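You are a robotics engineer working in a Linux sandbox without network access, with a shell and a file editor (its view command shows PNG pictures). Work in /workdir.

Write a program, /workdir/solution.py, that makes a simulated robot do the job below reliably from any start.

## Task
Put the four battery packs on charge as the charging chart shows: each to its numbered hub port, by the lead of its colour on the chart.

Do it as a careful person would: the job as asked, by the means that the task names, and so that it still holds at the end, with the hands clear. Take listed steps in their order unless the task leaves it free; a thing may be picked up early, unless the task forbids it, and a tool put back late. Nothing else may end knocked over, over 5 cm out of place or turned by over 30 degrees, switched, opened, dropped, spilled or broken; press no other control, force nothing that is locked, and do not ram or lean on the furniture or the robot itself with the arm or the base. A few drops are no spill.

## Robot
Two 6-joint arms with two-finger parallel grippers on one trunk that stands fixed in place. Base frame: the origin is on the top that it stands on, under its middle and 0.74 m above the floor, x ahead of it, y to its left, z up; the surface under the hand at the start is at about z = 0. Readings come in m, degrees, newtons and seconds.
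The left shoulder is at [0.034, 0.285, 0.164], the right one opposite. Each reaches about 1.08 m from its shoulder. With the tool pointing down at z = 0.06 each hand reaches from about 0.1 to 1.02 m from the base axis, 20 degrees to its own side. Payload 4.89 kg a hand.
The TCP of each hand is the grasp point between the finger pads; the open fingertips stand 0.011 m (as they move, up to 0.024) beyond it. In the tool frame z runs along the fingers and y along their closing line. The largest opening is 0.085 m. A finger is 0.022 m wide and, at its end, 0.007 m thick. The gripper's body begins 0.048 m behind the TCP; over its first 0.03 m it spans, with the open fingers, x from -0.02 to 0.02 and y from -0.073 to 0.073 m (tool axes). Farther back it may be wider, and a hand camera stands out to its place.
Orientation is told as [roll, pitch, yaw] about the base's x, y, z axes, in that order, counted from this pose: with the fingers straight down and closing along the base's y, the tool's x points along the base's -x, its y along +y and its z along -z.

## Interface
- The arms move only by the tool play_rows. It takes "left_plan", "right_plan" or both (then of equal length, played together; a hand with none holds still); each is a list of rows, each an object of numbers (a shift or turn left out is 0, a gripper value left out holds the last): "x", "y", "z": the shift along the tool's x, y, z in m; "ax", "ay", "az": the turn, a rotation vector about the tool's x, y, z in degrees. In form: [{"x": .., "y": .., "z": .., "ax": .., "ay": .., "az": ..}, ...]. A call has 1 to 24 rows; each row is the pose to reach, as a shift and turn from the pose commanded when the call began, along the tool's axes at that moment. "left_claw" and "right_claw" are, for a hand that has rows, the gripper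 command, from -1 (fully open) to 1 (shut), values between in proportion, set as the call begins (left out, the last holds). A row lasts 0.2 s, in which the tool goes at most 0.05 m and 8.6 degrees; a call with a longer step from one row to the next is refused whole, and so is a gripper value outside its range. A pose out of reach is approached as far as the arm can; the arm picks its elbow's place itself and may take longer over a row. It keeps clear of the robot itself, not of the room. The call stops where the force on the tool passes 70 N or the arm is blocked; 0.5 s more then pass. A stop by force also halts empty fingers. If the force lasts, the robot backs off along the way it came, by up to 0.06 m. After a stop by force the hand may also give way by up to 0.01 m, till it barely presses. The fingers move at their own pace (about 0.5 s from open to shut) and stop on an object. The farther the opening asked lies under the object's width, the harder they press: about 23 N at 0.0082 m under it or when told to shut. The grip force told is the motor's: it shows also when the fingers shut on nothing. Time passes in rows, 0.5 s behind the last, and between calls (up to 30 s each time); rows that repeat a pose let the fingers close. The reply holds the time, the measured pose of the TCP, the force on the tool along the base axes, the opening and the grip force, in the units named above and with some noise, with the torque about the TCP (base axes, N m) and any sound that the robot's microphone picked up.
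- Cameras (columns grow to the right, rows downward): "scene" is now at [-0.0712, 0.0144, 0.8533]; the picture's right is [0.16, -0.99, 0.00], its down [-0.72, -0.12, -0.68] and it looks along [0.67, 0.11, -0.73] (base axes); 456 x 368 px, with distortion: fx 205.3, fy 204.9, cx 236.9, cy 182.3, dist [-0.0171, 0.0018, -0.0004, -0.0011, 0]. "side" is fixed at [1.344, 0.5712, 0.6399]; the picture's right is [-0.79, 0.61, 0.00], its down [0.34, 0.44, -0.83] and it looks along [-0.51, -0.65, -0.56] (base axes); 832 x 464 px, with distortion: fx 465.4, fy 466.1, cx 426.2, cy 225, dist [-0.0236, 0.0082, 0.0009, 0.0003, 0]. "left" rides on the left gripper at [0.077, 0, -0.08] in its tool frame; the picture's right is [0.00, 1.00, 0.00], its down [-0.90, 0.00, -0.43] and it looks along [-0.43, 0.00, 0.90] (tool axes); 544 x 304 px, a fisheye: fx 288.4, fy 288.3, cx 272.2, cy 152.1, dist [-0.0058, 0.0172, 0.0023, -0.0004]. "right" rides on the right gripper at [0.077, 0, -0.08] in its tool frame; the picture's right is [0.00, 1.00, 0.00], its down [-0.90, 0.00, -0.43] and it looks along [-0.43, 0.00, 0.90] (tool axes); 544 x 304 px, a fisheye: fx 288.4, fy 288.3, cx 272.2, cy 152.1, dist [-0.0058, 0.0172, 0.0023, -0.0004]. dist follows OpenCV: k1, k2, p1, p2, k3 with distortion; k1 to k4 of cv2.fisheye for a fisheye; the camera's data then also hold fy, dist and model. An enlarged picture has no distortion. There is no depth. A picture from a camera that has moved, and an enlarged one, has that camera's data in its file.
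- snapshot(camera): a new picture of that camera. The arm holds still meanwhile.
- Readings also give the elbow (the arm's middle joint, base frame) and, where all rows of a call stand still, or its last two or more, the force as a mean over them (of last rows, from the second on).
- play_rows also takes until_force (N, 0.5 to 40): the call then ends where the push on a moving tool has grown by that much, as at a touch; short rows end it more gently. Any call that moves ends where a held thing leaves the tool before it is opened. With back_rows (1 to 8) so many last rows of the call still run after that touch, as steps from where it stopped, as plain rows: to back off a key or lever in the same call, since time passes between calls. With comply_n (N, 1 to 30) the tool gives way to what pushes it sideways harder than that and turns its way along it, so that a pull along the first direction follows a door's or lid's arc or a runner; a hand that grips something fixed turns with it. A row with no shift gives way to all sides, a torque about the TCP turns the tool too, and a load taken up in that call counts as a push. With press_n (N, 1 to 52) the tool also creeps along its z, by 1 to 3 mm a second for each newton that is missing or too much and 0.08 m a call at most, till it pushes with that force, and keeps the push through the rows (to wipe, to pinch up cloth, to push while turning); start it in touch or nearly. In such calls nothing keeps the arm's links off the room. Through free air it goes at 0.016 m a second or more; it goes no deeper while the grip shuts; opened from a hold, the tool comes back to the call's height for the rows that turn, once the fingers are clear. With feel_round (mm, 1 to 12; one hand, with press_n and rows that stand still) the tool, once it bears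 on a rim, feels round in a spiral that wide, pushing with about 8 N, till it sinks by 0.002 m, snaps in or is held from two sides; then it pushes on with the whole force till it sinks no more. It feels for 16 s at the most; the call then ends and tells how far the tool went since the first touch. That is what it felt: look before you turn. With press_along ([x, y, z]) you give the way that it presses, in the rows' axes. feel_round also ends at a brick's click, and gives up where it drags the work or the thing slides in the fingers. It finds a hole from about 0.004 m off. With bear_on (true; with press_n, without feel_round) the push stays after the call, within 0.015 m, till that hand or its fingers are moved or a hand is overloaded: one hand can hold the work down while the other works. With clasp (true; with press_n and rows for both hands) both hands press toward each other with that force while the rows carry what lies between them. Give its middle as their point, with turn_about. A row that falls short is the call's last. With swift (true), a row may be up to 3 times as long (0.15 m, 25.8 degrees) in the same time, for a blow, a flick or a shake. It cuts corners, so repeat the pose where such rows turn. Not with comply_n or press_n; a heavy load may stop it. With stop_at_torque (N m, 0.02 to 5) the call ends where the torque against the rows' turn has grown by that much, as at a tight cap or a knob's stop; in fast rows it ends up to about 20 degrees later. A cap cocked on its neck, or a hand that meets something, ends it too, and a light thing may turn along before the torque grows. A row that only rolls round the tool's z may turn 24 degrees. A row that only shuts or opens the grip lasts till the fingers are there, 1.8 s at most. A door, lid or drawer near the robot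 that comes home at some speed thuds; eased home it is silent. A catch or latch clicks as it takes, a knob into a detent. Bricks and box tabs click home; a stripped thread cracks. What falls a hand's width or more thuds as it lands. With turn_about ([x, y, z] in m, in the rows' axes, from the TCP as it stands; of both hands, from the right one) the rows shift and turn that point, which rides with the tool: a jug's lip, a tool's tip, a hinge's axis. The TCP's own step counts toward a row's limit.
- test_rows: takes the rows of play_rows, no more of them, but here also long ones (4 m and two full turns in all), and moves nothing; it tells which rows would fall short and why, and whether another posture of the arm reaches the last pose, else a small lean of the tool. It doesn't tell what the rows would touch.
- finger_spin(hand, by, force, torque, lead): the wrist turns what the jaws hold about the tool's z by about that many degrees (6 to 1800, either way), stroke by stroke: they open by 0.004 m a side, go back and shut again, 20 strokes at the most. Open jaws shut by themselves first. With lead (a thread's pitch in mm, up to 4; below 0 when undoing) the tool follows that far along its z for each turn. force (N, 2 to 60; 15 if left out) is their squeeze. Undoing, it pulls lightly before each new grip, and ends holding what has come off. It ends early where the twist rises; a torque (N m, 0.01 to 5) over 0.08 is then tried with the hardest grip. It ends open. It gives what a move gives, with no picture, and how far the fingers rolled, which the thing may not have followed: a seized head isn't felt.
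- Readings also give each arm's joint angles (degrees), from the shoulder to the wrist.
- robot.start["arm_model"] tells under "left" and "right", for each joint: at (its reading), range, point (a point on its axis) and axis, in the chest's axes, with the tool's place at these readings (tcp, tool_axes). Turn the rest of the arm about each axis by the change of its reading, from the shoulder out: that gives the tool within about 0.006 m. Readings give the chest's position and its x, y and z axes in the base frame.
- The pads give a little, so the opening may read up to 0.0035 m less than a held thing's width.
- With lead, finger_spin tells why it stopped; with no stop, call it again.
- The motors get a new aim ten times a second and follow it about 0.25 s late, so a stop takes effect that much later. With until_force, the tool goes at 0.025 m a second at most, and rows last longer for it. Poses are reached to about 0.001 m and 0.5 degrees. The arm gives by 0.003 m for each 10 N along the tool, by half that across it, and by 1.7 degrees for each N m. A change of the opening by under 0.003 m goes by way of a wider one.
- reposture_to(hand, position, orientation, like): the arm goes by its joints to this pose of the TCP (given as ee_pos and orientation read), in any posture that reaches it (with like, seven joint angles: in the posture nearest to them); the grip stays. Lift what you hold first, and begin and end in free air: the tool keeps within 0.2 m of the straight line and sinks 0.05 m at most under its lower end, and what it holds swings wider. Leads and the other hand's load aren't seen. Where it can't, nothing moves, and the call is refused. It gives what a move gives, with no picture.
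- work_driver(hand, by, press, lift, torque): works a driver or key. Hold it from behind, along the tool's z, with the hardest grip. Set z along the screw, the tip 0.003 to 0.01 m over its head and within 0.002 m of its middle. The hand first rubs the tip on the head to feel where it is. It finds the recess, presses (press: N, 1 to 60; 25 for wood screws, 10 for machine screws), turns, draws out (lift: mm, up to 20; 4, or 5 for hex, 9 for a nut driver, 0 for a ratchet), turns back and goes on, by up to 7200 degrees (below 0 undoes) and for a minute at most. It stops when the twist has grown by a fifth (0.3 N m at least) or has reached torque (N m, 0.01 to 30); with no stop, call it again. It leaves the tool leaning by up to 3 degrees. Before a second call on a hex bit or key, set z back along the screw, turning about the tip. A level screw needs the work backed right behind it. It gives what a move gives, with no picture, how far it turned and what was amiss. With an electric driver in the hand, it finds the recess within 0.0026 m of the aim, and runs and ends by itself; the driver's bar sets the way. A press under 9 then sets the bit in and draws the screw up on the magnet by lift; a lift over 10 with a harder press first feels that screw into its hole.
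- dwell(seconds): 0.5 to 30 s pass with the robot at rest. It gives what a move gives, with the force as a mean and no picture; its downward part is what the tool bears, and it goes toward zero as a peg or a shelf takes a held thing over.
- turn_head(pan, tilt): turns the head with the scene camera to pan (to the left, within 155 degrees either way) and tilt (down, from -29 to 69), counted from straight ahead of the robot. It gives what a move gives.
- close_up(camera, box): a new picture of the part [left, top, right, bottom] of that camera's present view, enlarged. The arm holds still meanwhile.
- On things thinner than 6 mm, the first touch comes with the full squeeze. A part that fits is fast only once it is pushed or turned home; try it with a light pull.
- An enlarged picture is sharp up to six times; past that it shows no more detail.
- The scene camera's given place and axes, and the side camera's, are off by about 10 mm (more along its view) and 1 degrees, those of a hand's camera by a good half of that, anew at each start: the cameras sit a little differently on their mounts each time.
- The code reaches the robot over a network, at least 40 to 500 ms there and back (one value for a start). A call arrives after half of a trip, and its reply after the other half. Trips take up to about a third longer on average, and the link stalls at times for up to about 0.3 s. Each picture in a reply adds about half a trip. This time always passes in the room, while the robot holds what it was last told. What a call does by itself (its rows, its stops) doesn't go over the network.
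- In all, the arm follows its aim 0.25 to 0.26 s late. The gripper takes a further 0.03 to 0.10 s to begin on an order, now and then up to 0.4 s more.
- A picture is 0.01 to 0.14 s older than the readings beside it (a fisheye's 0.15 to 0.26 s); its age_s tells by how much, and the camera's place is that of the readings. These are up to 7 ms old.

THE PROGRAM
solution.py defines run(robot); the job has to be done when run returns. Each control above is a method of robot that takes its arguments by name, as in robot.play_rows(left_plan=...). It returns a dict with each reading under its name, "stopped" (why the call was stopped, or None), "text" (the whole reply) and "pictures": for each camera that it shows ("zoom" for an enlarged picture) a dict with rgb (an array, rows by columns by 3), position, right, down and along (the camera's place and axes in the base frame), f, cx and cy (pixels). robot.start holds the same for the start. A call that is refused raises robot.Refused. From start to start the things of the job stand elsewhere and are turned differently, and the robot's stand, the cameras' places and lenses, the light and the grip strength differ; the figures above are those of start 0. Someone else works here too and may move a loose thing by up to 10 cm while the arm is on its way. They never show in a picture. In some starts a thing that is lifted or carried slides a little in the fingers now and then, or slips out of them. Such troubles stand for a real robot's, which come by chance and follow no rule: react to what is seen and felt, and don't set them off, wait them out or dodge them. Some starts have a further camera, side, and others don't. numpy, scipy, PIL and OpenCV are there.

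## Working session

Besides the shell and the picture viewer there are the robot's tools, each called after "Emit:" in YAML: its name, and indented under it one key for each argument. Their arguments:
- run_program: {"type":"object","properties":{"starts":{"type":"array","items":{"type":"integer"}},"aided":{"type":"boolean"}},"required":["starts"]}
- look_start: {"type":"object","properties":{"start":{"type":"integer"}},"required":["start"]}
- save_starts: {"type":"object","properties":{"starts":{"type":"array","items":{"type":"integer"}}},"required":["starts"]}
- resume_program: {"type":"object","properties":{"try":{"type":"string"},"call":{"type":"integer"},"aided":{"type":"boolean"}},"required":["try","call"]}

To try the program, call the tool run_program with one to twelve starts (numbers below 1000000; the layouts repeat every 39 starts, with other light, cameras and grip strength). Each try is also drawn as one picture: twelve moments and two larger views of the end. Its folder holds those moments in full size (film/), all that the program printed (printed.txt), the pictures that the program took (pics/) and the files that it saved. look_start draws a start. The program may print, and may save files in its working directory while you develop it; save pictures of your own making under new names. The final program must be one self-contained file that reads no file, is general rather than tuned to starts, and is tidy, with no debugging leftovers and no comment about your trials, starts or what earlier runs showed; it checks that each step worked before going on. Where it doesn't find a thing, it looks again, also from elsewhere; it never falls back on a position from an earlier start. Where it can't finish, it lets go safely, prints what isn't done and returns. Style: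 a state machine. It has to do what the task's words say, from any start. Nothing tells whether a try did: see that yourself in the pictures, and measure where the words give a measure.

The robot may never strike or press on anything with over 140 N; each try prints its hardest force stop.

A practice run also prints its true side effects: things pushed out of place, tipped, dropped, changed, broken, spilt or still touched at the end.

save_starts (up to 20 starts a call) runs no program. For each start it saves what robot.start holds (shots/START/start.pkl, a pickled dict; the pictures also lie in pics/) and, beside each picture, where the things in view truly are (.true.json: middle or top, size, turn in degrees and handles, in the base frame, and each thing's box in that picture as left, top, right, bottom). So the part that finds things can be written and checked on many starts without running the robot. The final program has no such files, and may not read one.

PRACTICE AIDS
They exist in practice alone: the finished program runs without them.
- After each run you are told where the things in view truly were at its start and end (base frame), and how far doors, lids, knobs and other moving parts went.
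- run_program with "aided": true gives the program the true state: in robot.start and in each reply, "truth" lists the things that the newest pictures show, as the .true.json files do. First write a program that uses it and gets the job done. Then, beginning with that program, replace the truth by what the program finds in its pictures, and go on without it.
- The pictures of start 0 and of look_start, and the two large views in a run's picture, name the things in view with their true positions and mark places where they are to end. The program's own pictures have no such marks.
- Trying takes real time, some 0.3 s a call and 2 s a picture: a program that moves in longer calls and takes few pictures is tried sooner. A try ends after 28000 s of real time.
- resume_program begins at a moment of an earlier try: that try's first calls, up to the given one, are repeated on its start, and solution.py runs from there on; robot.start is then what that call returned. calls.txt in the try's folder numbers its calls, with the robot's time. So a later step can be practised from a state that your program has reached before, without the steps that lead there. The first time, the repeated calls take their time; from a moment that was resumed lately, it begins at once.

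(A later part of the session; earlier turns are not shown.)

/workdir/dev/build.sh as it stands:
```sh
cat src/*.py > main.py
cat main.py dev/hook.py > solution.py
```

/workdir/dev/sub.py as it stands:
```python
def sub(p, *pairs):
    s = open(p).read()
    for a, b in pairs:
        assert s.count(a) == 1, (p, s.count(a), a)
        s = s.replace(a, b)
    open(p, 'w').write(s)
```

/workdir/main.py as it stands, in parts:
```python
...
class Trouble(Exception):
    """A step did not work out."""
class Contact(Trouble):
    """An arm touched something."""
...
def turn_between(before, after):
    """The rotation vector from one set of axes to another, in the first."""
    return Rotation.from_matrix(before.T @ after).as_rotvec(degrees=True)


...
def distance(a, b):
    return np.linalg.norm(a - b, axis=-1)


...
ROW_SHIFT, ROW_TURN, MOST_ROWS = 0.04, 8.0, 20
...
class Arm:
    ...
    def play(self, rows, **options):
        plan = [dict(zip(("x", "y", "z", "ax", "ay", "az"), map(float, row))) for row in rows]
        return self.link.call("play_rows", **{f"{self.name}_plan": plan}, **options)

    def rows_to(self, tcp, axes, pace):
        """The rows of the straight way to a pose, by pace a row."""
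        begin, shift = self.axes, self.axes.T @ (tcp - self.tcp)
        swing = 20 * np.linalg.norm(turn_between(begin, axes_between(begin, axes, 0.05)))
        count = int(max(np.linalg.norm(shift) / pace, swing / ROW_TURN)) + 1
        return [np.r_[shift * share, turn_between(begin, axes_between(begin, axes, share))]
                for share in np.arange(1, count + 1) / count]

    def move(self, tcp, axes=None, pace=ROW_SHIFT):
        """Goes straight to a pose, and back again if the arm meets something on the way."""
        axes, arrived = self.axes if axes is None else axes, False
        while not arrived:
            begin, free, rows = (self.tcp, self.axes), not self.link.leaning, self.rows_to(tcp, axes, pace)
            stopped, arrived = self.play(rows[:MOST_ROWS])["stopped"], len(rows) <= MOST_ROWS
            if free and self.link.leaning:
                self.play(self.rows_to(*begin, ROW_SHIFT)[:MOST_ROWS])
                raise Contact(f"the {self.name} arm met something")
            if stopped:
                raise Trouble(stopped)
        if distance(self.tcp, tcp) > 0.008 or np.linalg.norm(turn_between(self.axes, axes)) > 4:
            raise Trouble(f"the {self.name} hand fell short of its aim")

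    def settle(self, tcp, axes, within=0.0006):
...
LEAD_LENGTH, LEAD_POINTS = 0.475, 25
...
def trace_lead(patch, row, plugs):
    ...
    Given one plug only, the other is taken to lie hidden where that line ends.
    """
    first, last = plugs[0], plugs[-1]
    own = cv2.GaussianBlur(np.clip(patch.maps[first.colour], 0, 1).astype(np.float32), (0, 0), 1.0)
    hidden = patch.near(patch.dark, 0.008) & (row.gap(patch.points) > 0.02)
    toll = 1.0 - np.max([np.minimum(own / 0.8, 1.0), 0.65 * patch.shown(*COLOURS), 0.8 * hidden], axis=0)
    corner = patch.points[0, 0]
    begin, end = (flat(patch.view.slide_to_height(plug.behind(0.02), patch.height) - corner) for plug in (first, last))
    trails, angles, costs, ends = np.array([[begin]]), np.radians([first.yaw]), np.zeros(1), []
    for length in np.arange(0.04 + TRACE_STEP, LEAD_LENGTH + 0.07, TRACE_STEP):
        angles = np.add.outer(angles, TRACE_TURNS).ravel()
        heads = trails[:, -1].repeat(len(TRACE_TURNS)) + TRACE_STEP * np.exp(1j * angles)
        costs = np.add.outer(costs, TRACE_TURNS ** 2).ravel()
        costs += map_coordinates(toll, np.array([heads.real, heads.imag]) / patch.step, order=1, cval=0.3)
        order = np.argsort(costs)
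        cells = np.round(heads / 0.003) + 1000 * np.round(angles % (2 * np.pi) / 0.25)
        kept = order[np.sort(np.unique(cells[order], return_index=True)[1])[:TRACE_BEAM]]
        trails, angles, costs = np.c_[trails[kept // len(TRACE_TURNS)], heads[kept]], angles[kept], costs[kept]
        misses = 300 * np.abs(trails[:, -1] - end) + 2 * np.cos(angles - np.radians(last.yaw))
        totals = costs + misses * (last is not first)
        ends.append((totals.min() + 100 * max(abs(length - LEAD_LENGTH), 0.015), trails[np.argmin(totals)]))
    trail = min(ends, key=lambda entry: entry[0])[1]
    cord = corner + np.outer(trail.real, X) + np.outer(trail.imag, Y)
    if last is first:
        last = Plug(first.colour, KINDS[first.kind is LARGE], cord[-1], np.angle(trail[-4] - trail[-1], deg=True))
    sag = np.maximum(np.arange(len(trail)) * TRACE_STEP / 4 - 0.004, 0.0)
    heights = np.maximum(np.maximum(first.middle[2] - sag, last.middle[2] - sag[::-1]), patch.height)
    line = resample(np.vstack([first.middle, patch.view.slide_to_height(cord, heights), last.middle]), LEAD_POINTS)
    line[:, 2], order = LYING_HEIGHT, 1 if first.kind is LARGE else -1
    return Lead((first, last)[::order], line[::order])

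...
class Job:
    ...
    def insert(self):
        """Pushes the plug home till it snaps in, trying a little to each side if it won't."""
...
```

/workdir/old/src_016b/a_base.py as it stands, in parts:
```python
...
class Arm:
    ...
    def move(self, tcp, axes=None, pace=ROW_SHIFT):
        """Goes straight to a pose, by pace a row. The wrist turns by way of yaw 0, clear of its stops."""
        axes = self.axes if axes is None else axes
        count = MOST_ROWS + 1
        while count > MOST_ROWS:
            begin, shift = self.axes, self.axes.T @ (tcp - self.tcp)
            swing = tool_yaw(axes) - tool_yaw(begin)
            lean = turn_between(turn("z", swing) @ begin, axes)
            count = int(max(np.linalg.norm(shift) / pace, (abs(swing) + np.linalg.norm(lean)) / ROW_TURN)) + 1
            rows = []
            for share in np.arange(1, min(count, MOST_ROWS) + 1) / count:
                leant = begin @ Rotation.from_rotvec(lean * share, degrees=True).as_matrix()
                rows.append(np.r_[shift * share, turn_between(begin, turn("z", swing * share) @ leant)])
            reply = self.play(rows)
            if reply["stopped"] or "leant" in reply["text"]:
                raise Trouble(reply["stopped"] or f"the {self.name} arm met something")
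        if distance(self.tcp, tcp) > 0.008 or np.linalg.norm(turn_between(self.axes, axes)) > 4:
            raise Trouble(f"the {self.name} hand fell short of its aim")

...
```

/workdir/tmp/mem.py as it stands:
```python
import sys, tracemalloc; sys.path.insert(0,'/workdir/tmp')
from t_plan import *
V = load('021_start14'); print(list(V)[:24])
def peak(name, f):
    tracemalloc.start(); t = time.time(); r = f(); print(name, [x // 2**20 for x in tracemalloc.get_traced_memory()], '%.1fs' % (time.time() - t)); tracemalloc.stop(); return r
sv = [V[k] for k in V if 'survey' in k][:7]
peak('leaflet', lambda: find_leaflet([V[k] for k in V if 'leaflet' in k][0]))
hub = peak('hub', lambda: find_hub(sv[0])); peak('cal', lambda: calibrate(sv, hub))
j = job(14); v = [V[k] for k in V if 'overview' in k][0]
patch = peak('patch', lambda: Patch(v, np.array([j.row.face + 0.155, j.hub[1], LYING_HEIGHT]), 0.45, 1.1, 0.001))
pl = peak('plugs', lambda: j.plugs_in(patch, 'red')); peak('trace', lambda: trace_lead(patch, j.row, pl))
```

```bash
cd /workdir && python - <<'EOF'
import sys; sys.path.insert(0, 'dev')
from sub import sub
sub('src/e_leads.py',
("        ends.append((totals.min() + 100 * max(abs(length - LEAD_LENGTH), 0.015), trails[np.argmin(totals)]))\n    trail = min(ends, key=lambda entry: entry[0])[1]\n",
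 "        total = totals.min() + 100 * max(abs(length - LEAD_LENGTH), 0.015)\n        if total < least:\n            least, trail = total, trails[np.argmin(totals)]\n"),
("    trails, angles, costs, ends = np.array([[begin]]), np.radians([first.yaw]), np.zeros(1), []\n",
 "    trails, angles, costs = np.array([[begin]]), np.radians([first.yaw]), np.zeros(1)\n    least, trail = np.inf, None\n"))
sub('src/a_base.py',
('''        axes, arrived = self.axes if axes is None else axes, False
        while not arrived:
            begin, free, rows = (self.tcp, self.axes), not self.link.leaning, self.rows_to(tcp, axes, pace)
            stopped, arrived = self.play(rows[:MOST_ROWS])["stopped"], len(rows) <= MOST_ROWS
            if free and self.link.leaning:
                self.play(self.rows_to(*begin, ROW_SHIFT)[:MOST_ROWS])
                raise Contact(f"the {self.name} arm met something")
            if stopped:
                raise Trouble(stopped)
        if distance(self.tcp, tcp) > 0.008 or np.linalg.norm(turn_between(self.axes, axes)) > 4:
            raise Trouble(f"the {self.name} hand fell short of its aim")
''', '''        axes = self.axes if axes is None else axes
        for _ in range(len(self.rows_to(tcp, axes, pace)) // MOST_ROWS + 2):
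            begin, free, rows = (self.tcp, self.axes), not self.link.leaning, self.rows_to(tcp, axes, pace)
            stopped = self.play(rows[:MOST_ROWS])["stopped"]
            if free and self.link.leaning:
                self.play(self.rows_to(*begin, ROW_SHIFT)[:MOST_ROWS])
                raise Contact(f"the {self.name} arm met something")
            if stopped:
                raise Trouble(stopped)
            if distance(self.tcp, tcp) < 0.008 and np.linalg.norm(turn_between(self.axes, axes)) < 4:
                return
        raise Trouble(f"the {self.name} hand fell short of its aim")
'''))
EOF
sh dev/build.sh; export OMP_NUM_THREADS=1 OPENBLAS_NUM_THREADS=1; python tmp/mem.py | tail -1; python -m pyflakes main.py 2>&1 | head; grep -n 'tight' runs/021_start11/log.txt; sed -n '/^def trace_lead/,/^def apart_from/p' main.py | head -40; grep -B3 -A12 'bS .*raised 0.000' runs/021_start25/log.txt | cut -c1-200
```

```text
trace [0, 28] 0.6s
python3.13: No module named pyflakes
245:      tight 398 [ 0.8158 -0.0342  0.1141] [ 0.7468 -0.0321  0.0777] [ 7. 33. 53. 71. 67.]
def trace_lead(patch, row, plugs):
    """The lead of these plugs: the smooth line of its length that keeps best to its colour.

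    Given one plug only, the other is taken to lie hidden where that line ends.
    """
    first, last = plugs[0], plugs[-1]
    own = cv2.GaussianBlur(np.clip(patch.maps[first.colour], 0, 1).astype(np.float32), (0, 0), 1.0)
    hidden = patch.near(patch.dark, 0.008) & (row.gap(patch.points) > 0.02)
    toll = 1.0 - np.max([np.minimum(own / 0.8, 1.0), 0.65 * patch.shown(*COLOURS), 0.8 * hidden], axis=0)
    corner = patch.points[0, 0]
    begin, end = (flat(patch.view.slide_to_height(plug.behind(0.02), patch.height) - corner) for plug in (first, last))
    trails, angles, costs = np.array([[begin]]), np.radians([first.yaw]), np.zeros(1)
    least, trail = np.inf, None
    for length in np.arange(0.04 + TRACE_STEP, LEAD_LENGTH + 0.07, TRACE_STEP):
        angles = np.add.outer(angles, TRACE_TURNS).ravel()
        heads = trails[:, -1].repeat(len(TRACE_TURNS)) + TRACE_STEP * np.exp(1j * angles)
        costs = np.add.outer(costs, TRACE_TURNS ** 2).ravel()
        costs += map_coordinates(toll, np.array([heads.real, heads.imag]) / patch.step, order=1, cval=0.3)
        order = np.argsort(costs)
        cells = np.round(heads / 0.003) + 1000 * np.round(angles % (2 * np.pi) / 0.25)
        kept = order[np.sort(np.unique(cells[order], return_index=True)[1])[:TRACE_BEAM]]
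        trails, angles, costs = np.c_[trails[kept // len(TRACE_TURNS)], heads[kept]], angles[kept], costs[kept]
        misses = 300 * np.abs(trails[:, -1] - end) + 2 * np.cos(angles - np.radians(last.yaw))
        totals = costs + misses * (last is not first)
        total = totals.min() + 100 * max(abs(length - LEAD_LENGTH), 0.015)
        if total < least:
            least, trail = total, trails[np.argmin(totals)]
    cord = corner + np.outer(trail.real, X) + np.outer(trail.imag, Y)
    if last is first:
        last = Plug(first.colour, KINDS[first.kind is LARGE], cord[-1], np.angle(trail[-4] - trail[-1], deg=True))
    sag = np.maximum(np.arange(len(trail)) * TRACE_STEP / 4 - 0.004, 0.0)
    heights = np.maximum(np.maximum(first.middle[2] - sag, last.middle[2] - sag[::-1]), patch.height)
    line = resample(np.vstack([first.middle, patch.view.slide_to_height(cord, heights), last.middle]), LEAD_POINTS)
    line[:, 2], order = LYING_HEIGHT, 1 if first.kind is LARGE else -1
    return Lead((first, last)[::order], line[::order])


def apart_from(point, plugs, view):
      X ['y/b-1@0.33,0.45', 'y/b+1@0.19,0.18']
      W 0 course 5.2 bSl(5.2) W 0 -> inspect bS False cpu 1.0
[349 t=551] inspect left
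      bS [0.8608 0.1177 0.0045] yaw -6.5 m0.92 true [0.8605 0.1171 0.004 ] yaw -6 tilt 90 z [0.0, 0.009] | grip back 0.061 yaw -10 tilt 20 w 0.004 raised 0.000 draw 0.039 shift to [0.8401 0.18   0.004
[352 t=554] grasp left
      push 356 [ -0.  -0. -20.] 3 from [0.9136 0.111  0.0409] went [ -0.3  -0.8 -14.1] F [-1.   0.1  0.4] True gap 0.0138
      gap 0.0026 34.4 offset [-0.053  -0.0015 -0.0222]
[357 t=564] lift left
[359 t=567] carry left
[360 t=568] lay_down left
      push 361 [ -0.   -0.  -40.1] 3 from [0.8937 0.1779 0.0622] went [ -0.1   0.6 -35.9] F [ 0.  -0.3  0.8] True gap 0.0026
[361 t=572] release left
      push 363 [ 0.  0. 16.] 6 from [0.8936 0.1786 0.0262] went [-0.3  0.1 15.5] F [-0.1  0.7 -0.8] False gap 0.0103
[366 t=578] overview left
      socket bL dy -0.03 [0.4 0.1] yaw -0.2 m0.90 true [0.7448 0.04   0.028 ] yaw 0 tilt 90 z [0.023, 0.033]
      socket rL dy -0.10 [0.1 0.1] yaw 0.1 m0.79 true [ 0.7448 -0.032   0.028 ] yaw 0 tilt 90 z [0.023, 0.033]
```

```bash
cd /workdir && ls && wc -l main.py solution.py src/*.py && cat dev/build.sh
```

```text
dev
main.py
old
pics
runs
shots
solution.py
src
start0
tmp
  1659 main.py
  1745 solution.py
   289 src/a_base.py
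    49 src/b_glyphs.py
   132 src/c_labels.py
   251 src/d_things.py
   295 src/e_leads.py
   643 src/f_job.py
  5063 total
cat src/*.py > main.py
cat main.py dev/hook.py > solution.py
```

```bash
cd /workdir && cat src/a_base.py
```

```text
"""Puts the battery packs on charge as the charging chart shows.

Lengths are in metres and angles in degrees, in the robot's base frame. The table is z = 0.
"""
from collections import Counter
from dataclasses import dataclass, replace
from functools import cache, cached_property, lru_cache
from itertools import combinations, islice
from operator import attrgetter
from typing import NamedTuple

import cv2
import numpy as np
from scipy.ndimage import map_coordinates
from scipy.optimize import least_squares, minimize
from scipy.spatial.transform import Rotation

X, Y, Z = np.eye(3)
FINGERS_DOWN = np.diag([-1.0, 1.0, -1.0])


class Trouble(Exception):
    """A step did not work out."""


class Contact(Trouble):
    """An arm touched something."""


# ---------------------------------------------------------------- geometry

def turn(axes, angles):
    return Rotation.from_euler(axes, angles, degrees=True).as_matrix()


def turn_between(before, after):
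    """The rotation vector from one set of axes to another, in the first."""
    return Rotation.from_matrix(before.T @ after).as_rotvec(degrees=True)


def heading(yaw):
    return np.array([np.cos(np.radians(yaw)), np.sin(np.radians(yaw)), 0.0])


def tool_axes(yaw=0.0, tilt=0.0):
    """Fingers down and closing across the heading, their tips leaning along it by tilt."""
    return turn("z", yaw) @ turn("y", -tilt) @ FINGERS_DOWN


def tool_yaw(axes):
    return np.degrees(np.arctan2(-axes[0, 1], axes[1, 1]))


def axes_between(begin, end, share):
    """The tool's axes on the way from begin to end. The wrist turns by way of yaw 0, clear of its stops."""
    swing = tool_yaw(end) - tool_yaw(begin)
    lean = turn_between(turn("z", swing) @ begin, end)
    return turn("z", swing * share) @ begin @ Rotation.from_rotvec(lean * share, degrees=True).as_matrix()


def wrap(angle):
    return (angle + 180.0) % 360.0 - 180.0


def at_height(point, z):
    return np.array([point[0], point[1], z])


def unit(vector):
    return vector / np.linalg.norm(vector)


def distance(a, b):
    return np.linalg.norm(a - b, axis=-1)


def segment_distance(points, a, b):
    share = np.clip((points - a) @ (b - a) / max((b - a) @ (b - a), 1e-12), 0.0, 1.0)
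    return distance(points, a + share[..., None] * (b - a))


def grid(centre, rows, columns, step, down=X, right=Y):
    """The points of a flat patch, rows by columns in size, as the pixels of a picture."""
    a, b = ((np.arange(n) - (n - 1) / 2) * step for n in (round(rows / step), round(columns / step)))
    return centre + a[:, None, None] * down + b[None, :, None] * right


# ---------------------------------------------------------------- cameras

CAMERA_PLACE = np.array([0.077, 0.0, -0.08])
CAMERA_AXES = turn("y", -25.5) @ np.array([Y, -X, Z]).T


@dataclass
class View:
    """The pictures of a hand camera from one pose of the tool, with the correction of the camera's mount."""
    pictures: list
    tcp: np.ndarray
    axes: np.ndarray
    mount: np.ndarray

    def camera(self):
        axes = self.axes @ CAMERA_AXES
        place = self.tcp + self.axes @ CAMERA_PLACE + axes @ self.mount[:3]
        return place, axes @ Rotation.from_rotvec(self.mount[3:]).as_matrix()

    def project(self, points, lens):
        place, axes = self.camera()
        x, y, z = np.moveaxis((points - place) @ axes, -1, 0)
        if lens.get("model") == "fisheye":
            radius = np.maximum(np.hypot(x, y), 1e-9)
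            angle = np.arctan2(radius, z)
            scale = angle * np.polyval([*lens["dist"][::-1], 1.0], angle ** 2) / radius
        else:
            scale = 1.0 / np.maximum(z, 1e-3)
        return np.stack([x * scale * lens["f"] + lens["cx"],
                         y * scale * lens.get("fy", lens["f"]) + lens["cy"]], axis=-1).astype(np.float32)

    def sample(self, points):
        """The colours seen at a grid of points; black outside the pictures."""
        return np.max([cv2.remap(picture["rgb"].astype(np.float32), self.project(points, picture), None,
                                 cv2.INTER_LINEAR) for picture in self.pictures], axis=0)

    def shows(self, points):
        return bool(self.sample(points.reshape(1, -1, 3)).max(axis=-1).all())

    def slide_to_height(self, points, z):
        """The points at height z that lie on the same lines of sight."""
        place = self.camera()[0]
        return place + (points - place) * ((z - place[2]) / (points[..., 2] - place[2]))[..., None]


# ---------------------------------------------------------------- arms

ROW_SHIFT, ROW_TURN, MOST_ROWS = 0.04, 8.0, 20
WIDE_OPEN = 0.085
JOINTS = [0, 1, 3, 4, 5, 6]
SHOULDER_RADIUS, UPPER_ARM_RADIUS, ELBOW_RADIUS, FOREARM_RADIUS = 0.082, 0.058, 0.087, 0.042
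ELBOW_SETBACK, ELBOW_OVERHANG, CAMERA_RADIUS = 0.025, 0.03, 0.016


class Link:
    """The robot, with its newest readings and the number of snaps that it has heard."""

    def __init__(self, robot):
        self.robot, self.readings, self.snaps = robot, robot.start, 0

    @property
    def leaning(self):
        return "leant" in self.readings["text"]

    def call(self, control, **arguments):
        try:
            reply = getattr(self.robot, control)(**arguments)
        except self.robot.Refused as refusal:
            raise Trouble(f"{control} was refused: {refusal}") from refusal
        if "left_ee_pos" in reply:
            self.readings = reply
        self.snaps += "heard: snap" in reply["text"]
        return reply


class Arm:
    def __init__(self, link, name):
        self.link, self.name = link, name
        self.side = 1 if name == "left" else -1
        self.mount = np.zeros(6)
        start = link.robot.start
        model, chest = start["arm_model"][name], np.array(start["chest position"])
        self.lens = start["pictures"][name]
        self.rest = np.radians(model["at"])[JOINTS]
        self.limits = np.radians(model["range"])[JOINTS]
        self.pivots = np.array(model["point"])[JOINTS] + chest
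        self.hinges = np.array(model["axis"])[JOINTS]
        self.hinges /= np.linalg.norm(self.hinges, axis=1, keepdims=True)
        self.rest_tcp, self.rest_axes = model["tcp"] + chest, np.array(model["tool_axes"]).T

    def reading(self, what):
        return np.array(self.link.readings[f"{self.name}_{what}"])

    @property
    def tcp(self):
        return self.reading("ee_pos")

    @property
    def axes(self):
        return turn("xyz", self.reading("orientation")) @ FINGERS_DOWN

    @property
    def gap(self):
        return float(self.reading("finger_gap"))

    def forward(self, angles):
        """The tool's place and axes, and each joint's pivot and hinge, at these joint angles."""
        rotation, shift, pivots, hinges = np.eye(3), np.zeros(3), [], []
        steps = Rotation.from_rotvec(self.hinges * (angles - self.rest)[:, None]).as_matrix()
        for pivot, hinge, step in zip(self.pivots, self.hinges, steps):
            pivots.append(rotation @ pivot + shift)
            hinges.append(rotation @ hinge)
            shift = shift + rotation @ (pivot - step @ pivot)
            rotation = rotation @ step
        return rotation @ self.rest_tcp + shift, rotation @ self.rest_axes, np.array(pivots), np.array(hinges)

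    def clearance(self, tcp, axes, obstacles):
        """The room between the arm's links and the obstacle points; far below zero if out of reach."""
        angles = self.rest.copy()
        angles[-1] += self.side * np.radians(tool_yaw(axes) - tool_yaw(self.rest_axes))
        for _ in range(25):
            place, rotation, pivots, hinges = self.forward(angles)
            error = np.r_[tcp - place, 0.3 * Rotation.from_matrix(axes @ rotation.T).as_rotvec()]
            if np.linalg.norm(error) < 3e-4:
                break
            jacobian = np.vstack([np.cross(hinges, place - pivots).T, 0.3 * hinges.T])
            step = jacobian.T @ np.linalg.solve(jacobian @ jacobian.T + 1e-4 * np.eye(6), error)
            angles = np.clip(angles + step * min(1.0, 0.3 / np.abs(step).max()), *self.limits.T)
        else:
            return -1.0
        shoulder, elbow, wrist = pivots[1:4]
        upper_end = elbow + hinges[1] * ((shoulder - elbow) @ hinges[1])
        back, camera = ELBOW_SETBACK * unit(shoulder - upper_end), tcp + axes @ CAMERA_PLACE
        links = [(shoulder, shoulder, SHOULDER_RADIUS), (shoulder, upper_end, UPPER_ARM_RADIUS),
                 (upper_end + back + ELBOW_OVERHANG * unit(upper_end - elbow), elbow + back, ELBOW_RADIUS),
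                 (elbow, wrist, FOREARM_RADIUS), (camera, camera, CAMERA_RADIUS)]
        return min(segment_distance(obstacles, a, b).min() - radius for a, b, radius in links)

    def play(self, rows, **options):
        plan = [dict(zip(("x", "y", "z", "ax", "ay", "az"), map(float, row))) for row in rows]
        return self.link.call("play_rows", **{f"{self.name}_plan": plan}, **options)

    def rows_to(self, tcp, axes, pace):
        """The rows of the straight way to a pose, by pace a row."""
        begin, shift = self.axes, self.axes.T @ (tcp - self.tcp)
        swing = 20 * np.linalg.norm(turn_between(begin, axes_between(begin, axes, 0.05)))
        count = int(max(np.linalg.norm(shift) / pace, swing / ROW_TURN)) + 1
        return [np.r_[shift * share, turn_between(begin, axes_between(begin, axes, share))]
                for share in np.arange(1, count + 1) / count]

    def move(self, tcp, axes=None, pace=ROW_SHIFT):
        """Goes straight to a pose, and back again if the arm meets something on the way."""
        axes = self.axes if axes is None else axes
        for _ in range(len(self.rows_to(tcp, axes, pace)) // MOST_ROWS + 2):
            begin, free, rows = (self.tcp, self.axes), not self.link.leaning, self.rows_to(tcp, axes, pace)
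            stopped = self.play(rows[:MOST_ROWS])["stopped"]
            if free and self.link.leaning:
                self.play(self.rows_to(*begin, ROW_SHIFT)[:MOST_ROWS])
                raise Contact(f"the {self.name} arm met something")
            if stopped:
                raise Trouble(stopped)
            if distance(self.tcp, tcp) < 0.008 and np.linalg.norm(turn_between(self.axes, axes)) < 4:
                return
        raise Trouble(f"the {self.name} hand fell short of its aim")

    def settle(self, tcp, axes, within=0.0006):
        """Goes to a pose and corrects it while it is measurably off."""
        for _ in range(4):
            self.move(tcp, axes, pace=0.02)
            if distance(self.tcp, tcp) < within:
                return

    def push(self, shift, force, pace=0.002):
        """Goes by shift till the push has grown by force, and stops pressing there; tells whether it has."""
        goal, count = self.tcp + shift, min(int(np.linalg.norm(shift) / pace) + 1, MOST_ROWS)
        reply = self.play([self.axes.T @ shift * (i + 1) / count for i in range(count)], until_force=force)
        if not reply["stopped"] and distance(self.tcp, goal) > 0.002:
            self.play([self.axes.T @ (self.tcp - goal)])
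        return bool(reply["stopped"])

    def grip(self, gap):
        claw = float(np.clip(1.0 - 2.0 * gap / WIDE_OPEN, -1.0, 1.0))
        self.play([np.zeros(3)], **{f"{self.name}_claw": claw})

    def halves(self):
        """The boxes of the left and the right part of the camera's picture."""
        height, width = self.lens["rgb"].shape[:2]
        return [[0, 0, height, height], [width - height, 0, width, height]]

    def box(self, point, span):
        """The box of the camera's picture that shows span around the point."""
        view, size = View([], self.tcp, self.axes, self.mount), np.array(self.lens["rgb"].shape[1::-1])
        side = min(round(span * self.lens["f"] / distance(point, view.camera()[0])), size.min())
        corner = np.clip(np.round(view.project(point, self.lens) - side / 2), 0, size - side)
        return [int(value) for value in (*corner, *(corner + side))]

    def look(self, *boxes):
        """The view of the hand's camera once it is at rest: whole, or enlarged in these boxes."""
        self.link.call("dwell", seconds=0.5)
        pictures = [self.link.call("close_up", camera=self.name, box=box)["pictures"]["zoom"] for box in boxes]
        pictures = pictures or [self.link.call("snapshot", camera=self.name)["pictures"][self.name]]
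        return View(pictures, self.tcp, self.axes, self.mount)
```

```bash
cd /workdir && cat src/b_glyphs.py src/c_labels.py src/d_things.py
```

```text
# ---------------------------------------------------------------- printed labels

DIGIT_SHAPES = """
.......+++...... ......++++...... ......++++...... .........+++.... ...++++++++++... ......++++......
.....+####...... ....#######+.... ....#######+.... ........####+... ..+##########... ....+######+....
...+######...... ...#########+... ...#########+... .......#####+... ..+##########... ...+########+...
..+#######...... ..+####++####... ..####+++####... ......+#####+... ..+###+++++++... ...####++####...
..###++###...... ..####...+###+.. ..###+...+###+.. ......######+... ..+###.......... ..+###+...##+...
..++..+###...... ..+++.....###+.. ..+++.....###+.. .....###+###+... ..+###.......... ..####..........
......+###...... .........+###+.. .........+###... ....+##+.###+... ..+###.++++..... ..###+..........
......+###...... .........####... .......++####... ....###..###+... ..##########+... ..###++####+....
......+###...... ........####+... ......#####+.... ...###+..###+... ..###########... ..###########...
......+###...... .......#####.... ......#####+.... ..+##+...###+... ..#####++#####.. ..#####++####+..
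......+###...... ......#####..... ......#######... ..###....###+... ..++++....####.. ..####...+####..
......+###...... ....+####+...... .........+###+.. .+##+++.+####+.. ..........+###.. ..###+....####..
......+###...... ...+####+....... ..........####.. .##############. ..........+###.. ..###+....+###..
......+###...... ...####+........ ..###.....####.. .##############. ..+##.....####.. ..####....####..
......+###...... ..####+......... .+###+...+####.. .++++++++####++. ..####...+####.. ..+###+..+###+..
..++++#####+++.. .+###########+.. ..#####+#####+.. .........###+... ..###########+.. ...##########+..
..############.. .+############.. ..+##########... .........###+... ...#########+... ....########+...
..############.. .+############.. ....#######+.... .........###+... ....+######+.... .....+#####+....
....+.++.+.++... ...+.++++++++... ......+++....... ..........+..... ................ ................
................ ................ ................ ................ ................ ................
"""
LETTER_SHAPES = """
.........+++......... ..................... ........+++++........ .....................
........#####........ ..+###########+...... .....+#########+..... ..+##########+.......
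.......+#####+....... ..+#############+.... ....+############+... ..+#############.....
.......#######....... ..#####+++++#####+... ...+#####++++#####+.. ..+####+++#######....
......+###+###....... ..####.......+###+... ..+####+......+####.. ..+###......+#####...
......####.###+...... ..+###........####... ..####+........####.. ..+###+.......####+..
......###+.+###...... ..####........####... ..####..........+.... ..####+.......+####..
.....+###..+###+..... ..####.......+###+... .+####............... ..+###.........####..
.....####...###+..... ..+###++++++####+.... .+###+............... ..+###.........####+.
.....###+...+###..... ..+############+..... .+###+............... ..+###+........+###+.
....+###....+###+.... ..##############+.... .+###+............... ..####+........####+.
....####....+####.... ..+###+.....++####... .+###+............... ..####+........####+.
...+#############.... ..+###........+###+.. .+###+............... ..####+........####..
...##############+... ..####.........####.. .+####..........+.... ..+###+.......+####..
...###############... ..+###.........####.. ..####+........+###.. ..+###+.......####+..
..+####.......####+.. ..+###.........####.. ..+####+......+####.. ..+###+......#####...
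..####+.......+###+.. ..+###+......+####+.. ...#####++..++####+.. ..####++++++#####+...
..####.........####.. ..+###############... ....##############... ..##############+....
.+####.........####+. ..+#############+.... .....###########+.... ..#############+.....
.+###..........+###+. ..+++++++++++++...... ......++######+...... ..+#########++.......
..................... ..................... ..................... .....................
"""
DIGITS, LETTERS = "123456", "ABCD"
PORT_PITCH, SOCKET_HEIGHT = 0.036, 0.028
HUB_TOP, PACK_TOP = 0.060, 0.041
DIGIT_SETBACK, LETTER_SETBACK = 0.020, 0.0345


def parse_shapes(text, names, pixel):
    rows = [line.split() for line in text.strip().splitlines()]
    return {name: (np.pad(np.float32([[".+#".index(c) for c in row[i]] for row in rows]), 1), pixel)
            for i, name in enumerate(names)}


SHAPES = {**parse_shapes(DIGIT_SHAPES, DIGITS, 0.0015), **parse_shapes(LETTER_SHAPES, LETTERS, 0.002)}


def label_map(view, name, centre, rows, columns, step, scale=1.0, down=X, right=Y):
    """How well the label matches at each point of a flat patch; gives the matches and the points."""
    shape, pixel = SHAPES[name]
    size = np.round(np.array(shape.shape) * pixel * scale / step).astype(int)
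    template = cv2.resize(shape, tuple(size[::-1]), interpolation=cv2.INTER_CUBIC)
    points = grid(centre, rows, columns, step, down, right)
    span = (np.array(points.shape[:2]) + size - 1) * step
    grey = view.sample(grid(centre, *span, step, down, right)).mean(axis=-1)
    grey[::2, ::2] += 2.0  # a blank area would match anything
    match = cv2.matchTemplate(grey, template, cv2.TM_CCOEFF_NORMED)
    return (np.abs(match) if name in LETTERS else match), points


def peak(values, points):
    """The highest value and its point, refined between the pixels."""
    row, column = np.unravel_index(np.argmax(values[1:-1, 1:-1]), np.array(values.shape) - 2)
    near, around = values[row:row + 3, column:column + 3], points[row:row + 3, column:column + 3]
    point = around[1, 1].copy()
    for (before, middle, after), way in ((near[:, 1], around[2, 1] - point), (near[1], around[1, 2] - point)):
        point += way * np.clip((after - before) / max(2 * (2 * middle - before - after), 1e-9), -1, 1)
    return near[1, 1], point


def find_label(view, name, near, reach=0.022):
    """The middle of a label on the hub or a pack, or None."""
    match, point = peak(*label_map(view, name, near, 2 * reach, 2 * reach, 0.0005))
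    return point if match > 0.85 else None


def port_offset(digit):
    return (DIGITS.index(digit) - (len(DIGITS) - 1) / 2) * PORT_PITCH


def hub_middle(labels):
    return np.mean([labels[digit] for digit in DIGITS], axis=0)


def find_hub(view):
    """The middle of the hub's row of digits, or None. Their pitch also sets the camera's depth in its mount."""
    centre, found = at_height(view.camera()[0], HUB_TOP), []
    for depth in np.linspace(-0.028, 0.028, 9):
        view.mount = np.array([0.0, 0.0, depth, 0.0, 0.0, 0.0])
        maps = [label_map(view, digit, centre + port_offset(digit) * Y, 0.4, 0.9, 0.001)[0] for digit in DIGITS]
        found.append((*peak(np.mean(maps, axis=0), grid(centre, 0.4, 0.9, 0.001)), view.mount))
    match, point, view.mount = max(found, key=lambda entry: entry[0])
    return point if match > 0.7 else None


def find_packs(views, hub):
    """The letters of the packs in line with the hub, as far as the views show them."""
    centre = at_height(hub, PACK_TOP)
    found = {name: max((peak(*label_map(view, name, centre, 0.12, 1.0, 0.001)) for view in views),
                       key=lambda entry: entry[0]) for name in LETTERS}
    return {name: point for name, (match, point) in found.items() if match > 0.87}


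def fit_labels(views, guesses):
    """Fits the camera's mount, the hub and those letters that the views show twice or more near their guesses.

    Gives the labels' places, the hub's yaw and the typical miss in mm; the views take the mount.
    """
    sightings = [(view, name, find_label(view, name, near)) for view in views for name, near in guesses.items()]
    counts = Counter(name for _, name, point in sightings if point is not None)
    letters = [name for name in LETTERS if counts[name] >= 2]
    rays = [(view, name, (point - view.camera()[0]) @ view.camera()[1])
            for view, name, point in sightings if point is not None and name in [*DIGITS, *letters]]
    if len({id(view) for view, _, _ in rays}) < 4 or len(rays) < 16:
        raise Trouble("too few labels were seen to calibrate the hand's camera")

    def places(values):
        hub, across = at_height(values[6:8], HUB_TOP), heading(values[8] + 90)
        return {**{digit: hub + port_offset(digit) * across for digit in DIGITS},
                **{name: at_height(values[9 + 2 * i:], PACK_TOP) for i, name in enumerate(letters)}}

    def misses(values):
        where, found = places(values), [values[:3] / 0.02, values[3:6] / 0.05]
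        for view, name, ray in rays:
            view.mount = values[:6]
            place, axes = view.camera()
            found.append((view.slide_to_height(place + axes @ ray, where[name][2]) - where[name])[:2] * 1000)
        return np.concatenate(found)

    begin = np.concatenate([views[0].mount, hub_middle(guesses)[:2], [0.0], *(guesses[name][:2] for name in letters)])
    fit = least_squares(misses, begin, loss="soft_l1", f_scale=0.3, x_scale="jac")
    for view in views:
        view.mount = fit.x[:6]
    return places(fit.x), fit.x[8], np.median(np.abs(fit.fun))


def calibrate(views, hub):
    """The labels' places and the hub's yaw, from the view in which the hub was found and views from other sides."""
    labels = {digit: hub + port_offset(digit) * Y for digit in DIGITS}
    for view in views:
        view.mount = views[0].mount
    for _ in range(3):
        labels, facing, miss = fit_labels(views, {**find_packs(views, hub_middle(labels)), **labels})
    if miss > 0.6:
        raise Trouble("the views of the hub do not agree")
    return labels, facing


@dataclass
class Row:
    """The hub and the packs as one block, by the x of their faces and the y of its ends."""
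    face: float
    right: float
    left: float

    @cached_property
    def points(self):
        """Points of its top."""
        middle = np.array([self.face - 0.06, (self.left + self.right) / 2, HUB_TOP])
        return grid(middle, 0.135, self.left - self.right, 0.015).reshape(-1, 3)

    def gap(self, points):
        """How far points lie outside it, seen from above."""
        return np.max([points[..., 0] - self.face, self.right - points[..., 1], points[..., 1] - self.left], axis=0)


# ---------------------------------------------------------------- colours

COLOURS = ("red", "green", "blue", "yellow")
COLOURED = 0.5


def colour_maps(rgb):
    """For each lead colour, how strongly each pixel shows it against the grey around it; 1 is in full."""
    seen = rgb.max(axis=-1) > 0
    grey = np.median(rgb[seen], axis=0) if seen.any() else 1.0
    red, green, blue = np.moveaxis(rgb / np.maximum(grey, 1.0), -1, 0)
    light = np.maximum(np.maximum(red, green), np.maximum(blue, 0.3))
    return {"red": (red - np.maximum(green, blue) - np.abs(green - blue)) / light / 0.68,
            "green": (green - np.maximum(red, blue)) / light / 0.40,
            "blue": (blue - np.maximum(red, green)) / light / 0.47,
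            "yellow": (np.minimum(red, green) - blue - np.abs(red - green) / 2) / light / 0.45}


# ---------------------------------------------------------------- the chart and the leaflet

STAND_WIDTH, STAND_TOP, STAND_LEAN = 0.42, 0.262, 30.0
STAND_LENGTH = STAND_TOP / np.cos(np.radians(STAND_LEAN))
CHART_ROWS, CHART_LABEL_SIDE, CHART_LABEL_RISE = (0.204, 0.153, 0.102, 0.051), 0.152, 0.006


@dataclass
class Stand:
    """A leaning board, by the middle of its top edge and the way that it faces."""
    top: np.ndarray
    yaw: float

    @property
    def right(self):
        return heading(self.yaw + 90)

    @property
    def down(self):
        return turn("z", self.yaw) @ turn("y", -STAND_LEAN) @ -Z

    def point(self, aside, up):
        """A point of the board, aside from its middle and up from its foot."""
        return self.top + np.multiply.outer(aside, self.right) + np.multiply.outer(STAND_LENGTH - up, self.down)

    @cached_property
    def points(self):
        return self.point(*np.meshgrid(np.linspace(-0.5, 0.5, 29) * STAND_WIDTH,
                                       np.linspace(0, STAND_LENGTH, 16))).reshape(-1, 3)


def find_leaflet(view):
    """The bright board that faces the robot, by the contrast along its outline, or None."""
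    picture = view.pictures[0]
    light = np.log(cv2.GaussianBlur(picture["rgb"].astype(np.float32).mean(axis=-1), (0, 0), 1.0) + 5.0)
    half, share = STAND_WIDTH / 2, np.linspace(0.05, 0.95, 8)

    def outline(board, inset):
        sides = [board.point(np.full(8, s * (half - inset)), share * STAND_LENGTH) for s in (-1, 1)]
        top = board.point(half * np.array([-0.95, -0.9, -0.85, -0.8, 0.8, 0.85, 0.9, 0.95]),
                          np.full(8, STAND_LENGTH - 2 * inset))
        return np.vstack([*sides, top])

    def contrast(tops, yaw):
        inside, outside = (cv2.remap(light, view.project(tops + outline(Stand(STAND_TOP * Z, yaw), inset), picture),
                                     None, cv2.INTER_LINEAR, borderMode=cv2.BORDER_REPLICATE)
                           for inset in (0.006, -0.006))
        return np.minimum(inside - outside, 0.4).mean(axis=-1) + 0.05 * (inside - outside).mean(axis=-1)

    best, middle, yaw = 0.0, at_height(view.camera()[0], 0.0), 180.0
    for rows, columns, step, turns in ((0.24, 0.5, 0.004, np.arange(-12, 13, 3)),
                                       (0.016, 0.016, 0.001, np.arange(-2, 2.1, 0.5))):
        tops = grid(middle, rows, columns, step).reshape(-1, 1, 3)
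        values = np.array([contrast(tops, angle) for angle in yaw + turns])
        which, where = np.unravel_index(np.argmax(values), values.shape)
        best, middle, yaw = values.max(), tops[where, 0], yaw + turns[which]
    return Stand(at_height(middle, STAND_TOP), yaw) if best > 0.2 else None


def read_chart(view, guess):
    """The chart's stand and its rows as {colour: (letter, digit)}, or None."""
    points = grid(guess.point(0.0, 0.14), 0.25, 0.72, 0.001, guess.down, guess.right)
    bars = []
    for colour, strength in colour_maps(view.sample(points)).items():
        _, parts, boxes, _ = cv2.connectedComponentsWithStats(np.uint8(strength > COLOURED))
        if len(boxes) < 2 or boxes[1:, cv2.CC_STAT_WIDTH].max() < 150:
            return None
        rows, columns = np.nonzero(parts == 1 + np.argmax(boxes[1:, cv2.CC_STAT_WIDTH]))
        ends = [points[rows[end], columns[end]].mean(axis=0)
                for end in (columns < columns.min() + 10, columns > columns.max() - 10)]
        bars.append((colour, ends))
    bars.sort(key=lambda bar: -bar[1][0][2])
    ends = np.array([[view.slide_to_height(end, guess.point(0.0, up)[2]) for end in bar[1]]
                     for bar, up in zip(bars, CHART_ROWS)])
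    along = (ends[:, 1] - ends[:, 0]).mean(axis=0)
    chart = Stand(np.zeros(3), np.degrees(np.arctan2(-along[0], along[1])))
    chart = Stand(ends.mean(axis=(0, 1)) - chart.point(0.0, np.mean(CHART_ROWS)), chart.yaw)

    def read(names, aside, up, scale):
        centre = chart.point(aside, up + CHART_LABEL_RISE)
        matches = sorted((max(label_map(view, name, centre, 0.03, 0.03, 0.001, scale * size, chart.down,
                                        chart.right)[0].max() for size in (0.9, 1.0, 1.1)), name) for name in names)
        return matches[-1][1] if matches[-1][0] > max(0.7, matches[-2][0] + 0.05) else None

    plan = {colour: (read(LETTERS, -CHART_LABEL_SIDE, up, 0.77), read(DIGITS, CHART_LABEL_SIDE, up, 1.1))
            for (colour, _), up in zip(bars, CHART_ROWS)}
    labels = {label for row in plan.values() for label in row}
    return (chart, plan) if None not in labels and len(labels) == 2 * len(plan) else None


# ---------------------------------------------------------------- plugs

@dataclass(frozen=True)
class PlugKind:
    """Sizes as length, width and height; hold is how far behind the body's middle it is held."""
    name: str
    body: tuple
    tip: tuple
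    hold: float


LARGE = PlugKind("large", (0.028, 0.016, 0.009), (0.0095, 0.012, 0.0045), 0.006)
SMALL = PlugKind("small", (0.026, 0.0125, 0.0085), (0.007, 0.0083, 0.0026), 0.004)
KINDS = (LARGE, SMALL)
CORD_ROOT, CORD_WIDTH, LYING_HEIGHT = (0.014, 0.0045, 0.0045), 0.004, 0.0045
CUBE = np.array([(x, y, z) for z in (0.5, -0.5) for x in (-0.5, 0.5) for y in (-0.5, 0.5)])


@dataclass(frozen=True, eq=False)
class Plug:
    """A plug, by its body's middle and the heading from its tip to its cord; home if it is latched in its socket."""
    colour: str
    kind: PlugKind
    middle: np.ndarray
    yaw: float
    home: bool = False
    match: float = 0.0
    largeness: float = 0.0

    def __str__(self):
        return f"{self.kind.name} {self.colour} plug"

    @property
    def key(self):
        return self.colour, self.kind

    @property
    def lying(self):
        return self.middle[2] < SOCKET_HEIGHT / 2

    def behind(self, length):
        return self.middle + heading(self.yaw) * length

    def corners(self):
        """The corners of the cord's root, the body and the tip, the upper four of each first."""
        root, body, tip = CORD_ROOT, self.kind.body, self.kind.tip
        boxes = [CUBE * root + X * (body[0] + root[0]) / 2, CUBE * body, CUBE * tip - X * (body[0] + tip[0]) / 2]
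        return np.array(boxes) @ turn("z", self.yaw).T + self.middle


class Patch:
    """A level patch of a view, with its colour maps."""

    def __init__(self, view, centre, rows, columns, step):
        self.view, self.step, self.height = view, step, centre[2]
        self.points = grid(centre, rows, columns, step)
        rgb = view.sample(self.points)
        light = rgb.max(axis=-1)
        self.unseen, self.dark, self.maps = light == 0, light <= 0.4 * np.percentile(light, 75), colour_maps(rgb)

    def outline(self, plug):
        """The pixels that the coloured parts of the plug would cover."""
        pixels = (self.view.slide_to_height(plug.corners(), self.height) - self.points[0, 0])[..., 1::-1] / self.step
        cord, body, tip = np.int32(np.round(pixels * 16))
        mask = np.zeros(self.points.shape[:2], np.uint8)
        for corners, value in ((cord, 1), (body, 1), (tip, 0), (body[:4], 1)):
            cv2.fillConvexPoly(mask, cv2.convexHull(np.ascontiguousarray(corners)), value, shift=4)
        return mask > 0

    def shown(self, *colours):
        return np.max([self.maps[colour] for colour in colours], axis=0) > COLOURED

    def near(self, mask, reach):
        return cv2.distanceTransform(np.uint8(~mask), cv2.DIST_L2, 5) * self.step < reach

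    def area(self, mask):
        """In square millimetres."""
        return mask.sum() * (1000 * self.step) ** 2

    def local(self, point, yaw):
        """How far each pixel lies from the point along the heading, and to its left."""
        return np.moveaxis(((self.points - point) @ turn("z", yaw))[..., :2], -1, 0)

    def lumps(self, colour):
        """The middles of the spots of this colour that are thicker than a cord, whatever cords lie over them."""
        size = round(0.009 / self.step)
        mostly = cv2.blur(np.float32(self.shown(colour)), (size, size)) > 0.5
        count, parts = cv2.connectedComponents(np.uint8(mostly & ~self.near(~self.shown(*COLOURS), 0.0045)))
        spots = sorted((self.points[parts == i] for i in range(1, count)), key=len, reverse=True)
        return [spot.mean(axis=0) for spot in spots]

    def follow_cord(self, plug, length):
        """Points of the plug's cord with its heading there, as far as it is seen."""
        point, yaw, trail = plug.behind(0.018), plug.yaw, []
        for _ in range(round(length / 0.006)):
            along, across = self.local(point + heading(yaw) * 0.006, yaw)
            here = self.shown(plug.colour) & (np.abs(along) < 0.003) & (np.abs(across) < 0.005)
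            aside = across[here].mean() if here.any() else 0.0
            point = point + heading(yaw) * 0.006 + heading(yaw + 90) * aside
            yaw += 0.6 * np.degrees(np.arctan2(aside, 0.006))
            if here.any():
                trail.append((point, yaw))
        return trail


def fit_plug(view, colour, near, step, kinds=KINDS, yaw=None):
    """The plug of this colour whose outline fits best at near, from yaw if given; match tells how well, up to 1."""
    patch = Patch(view, near, 0.08, 0.08, step)
    strength = patch.maps[colour]
    worth = np.clip(4 * strength / max(np.percentile(strength, 97), 0.7) - 1.8, -1, 1)
    worth[patch.unseen | patch.shown(*COLOURS) & ~patch.shown(colour)] = 0

    def placed(kind, values):
        return Plug(colour, kind, near + np.array([*values[:2], 0.0]) / 1000, wrap(values[2]))

    def loss(values, kind):
        return -worth[patch.outline(placed(kind, values))].sum()

    def best_fit(kind):
        line = min(range(0, 180, 10), key=lambda angle: loss((0, 0, angle), kind)) if yaw is None else yaw
        simplex = np.vstack([np.zeros(3), np.diag([3.0, 3.0, 8.0])])
        begins = [np.array([0.0, 0.0, line + flip]) for flip in ((0, 180) if yaw is None else (0,))]
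        return min((minimize(loss, begin, (kind,), "Nelder-Mead",
                             options={"initial_simplex": begin + simplex, "xatol": 0.1, "fatol": np.inf})
                    for begin in begins), key=lambda fit: fit.fun)

    fits = {kind: best_fit(kind) for kind in kinds}
    largeness = fits[kinds[0]].fun / min(fits[kinds[-1]].fun, -1.0) - 0.88
    kind = kinds[0 if largeness > 0 else -1]
    plug = placed(kind, fits[kind].x)
    mask, shown = patch.outline(plug), worth > 0
    match = (shown & mask).sum() / max(((shown & patch.near(mask, 0.003)) | (mask & (worth < 0))).sum(), 1)
    return replace(plug, match=match, largeness=largeness * (match - 0.5) ** 2)


def find_in_socket(view, seat, step):
    """The plug that the view shows in the socket of this seat, home or not; else None."""
    plug = fit_plug(view, seat.colour, seat.middle, step, (seat.kind,), seat.yaw)
    out, aside, _ = (plug.middle - seat.middle) @ turn("z", seat.yaw)
    if plug.match > 0.5 and -0.005 < out < seat.kind.tip[0] - 0.001 and abs(aside) < 0.007:
        return plug if abs(wrap(plug.yaw - seat.yaw)) < 22 else None
```

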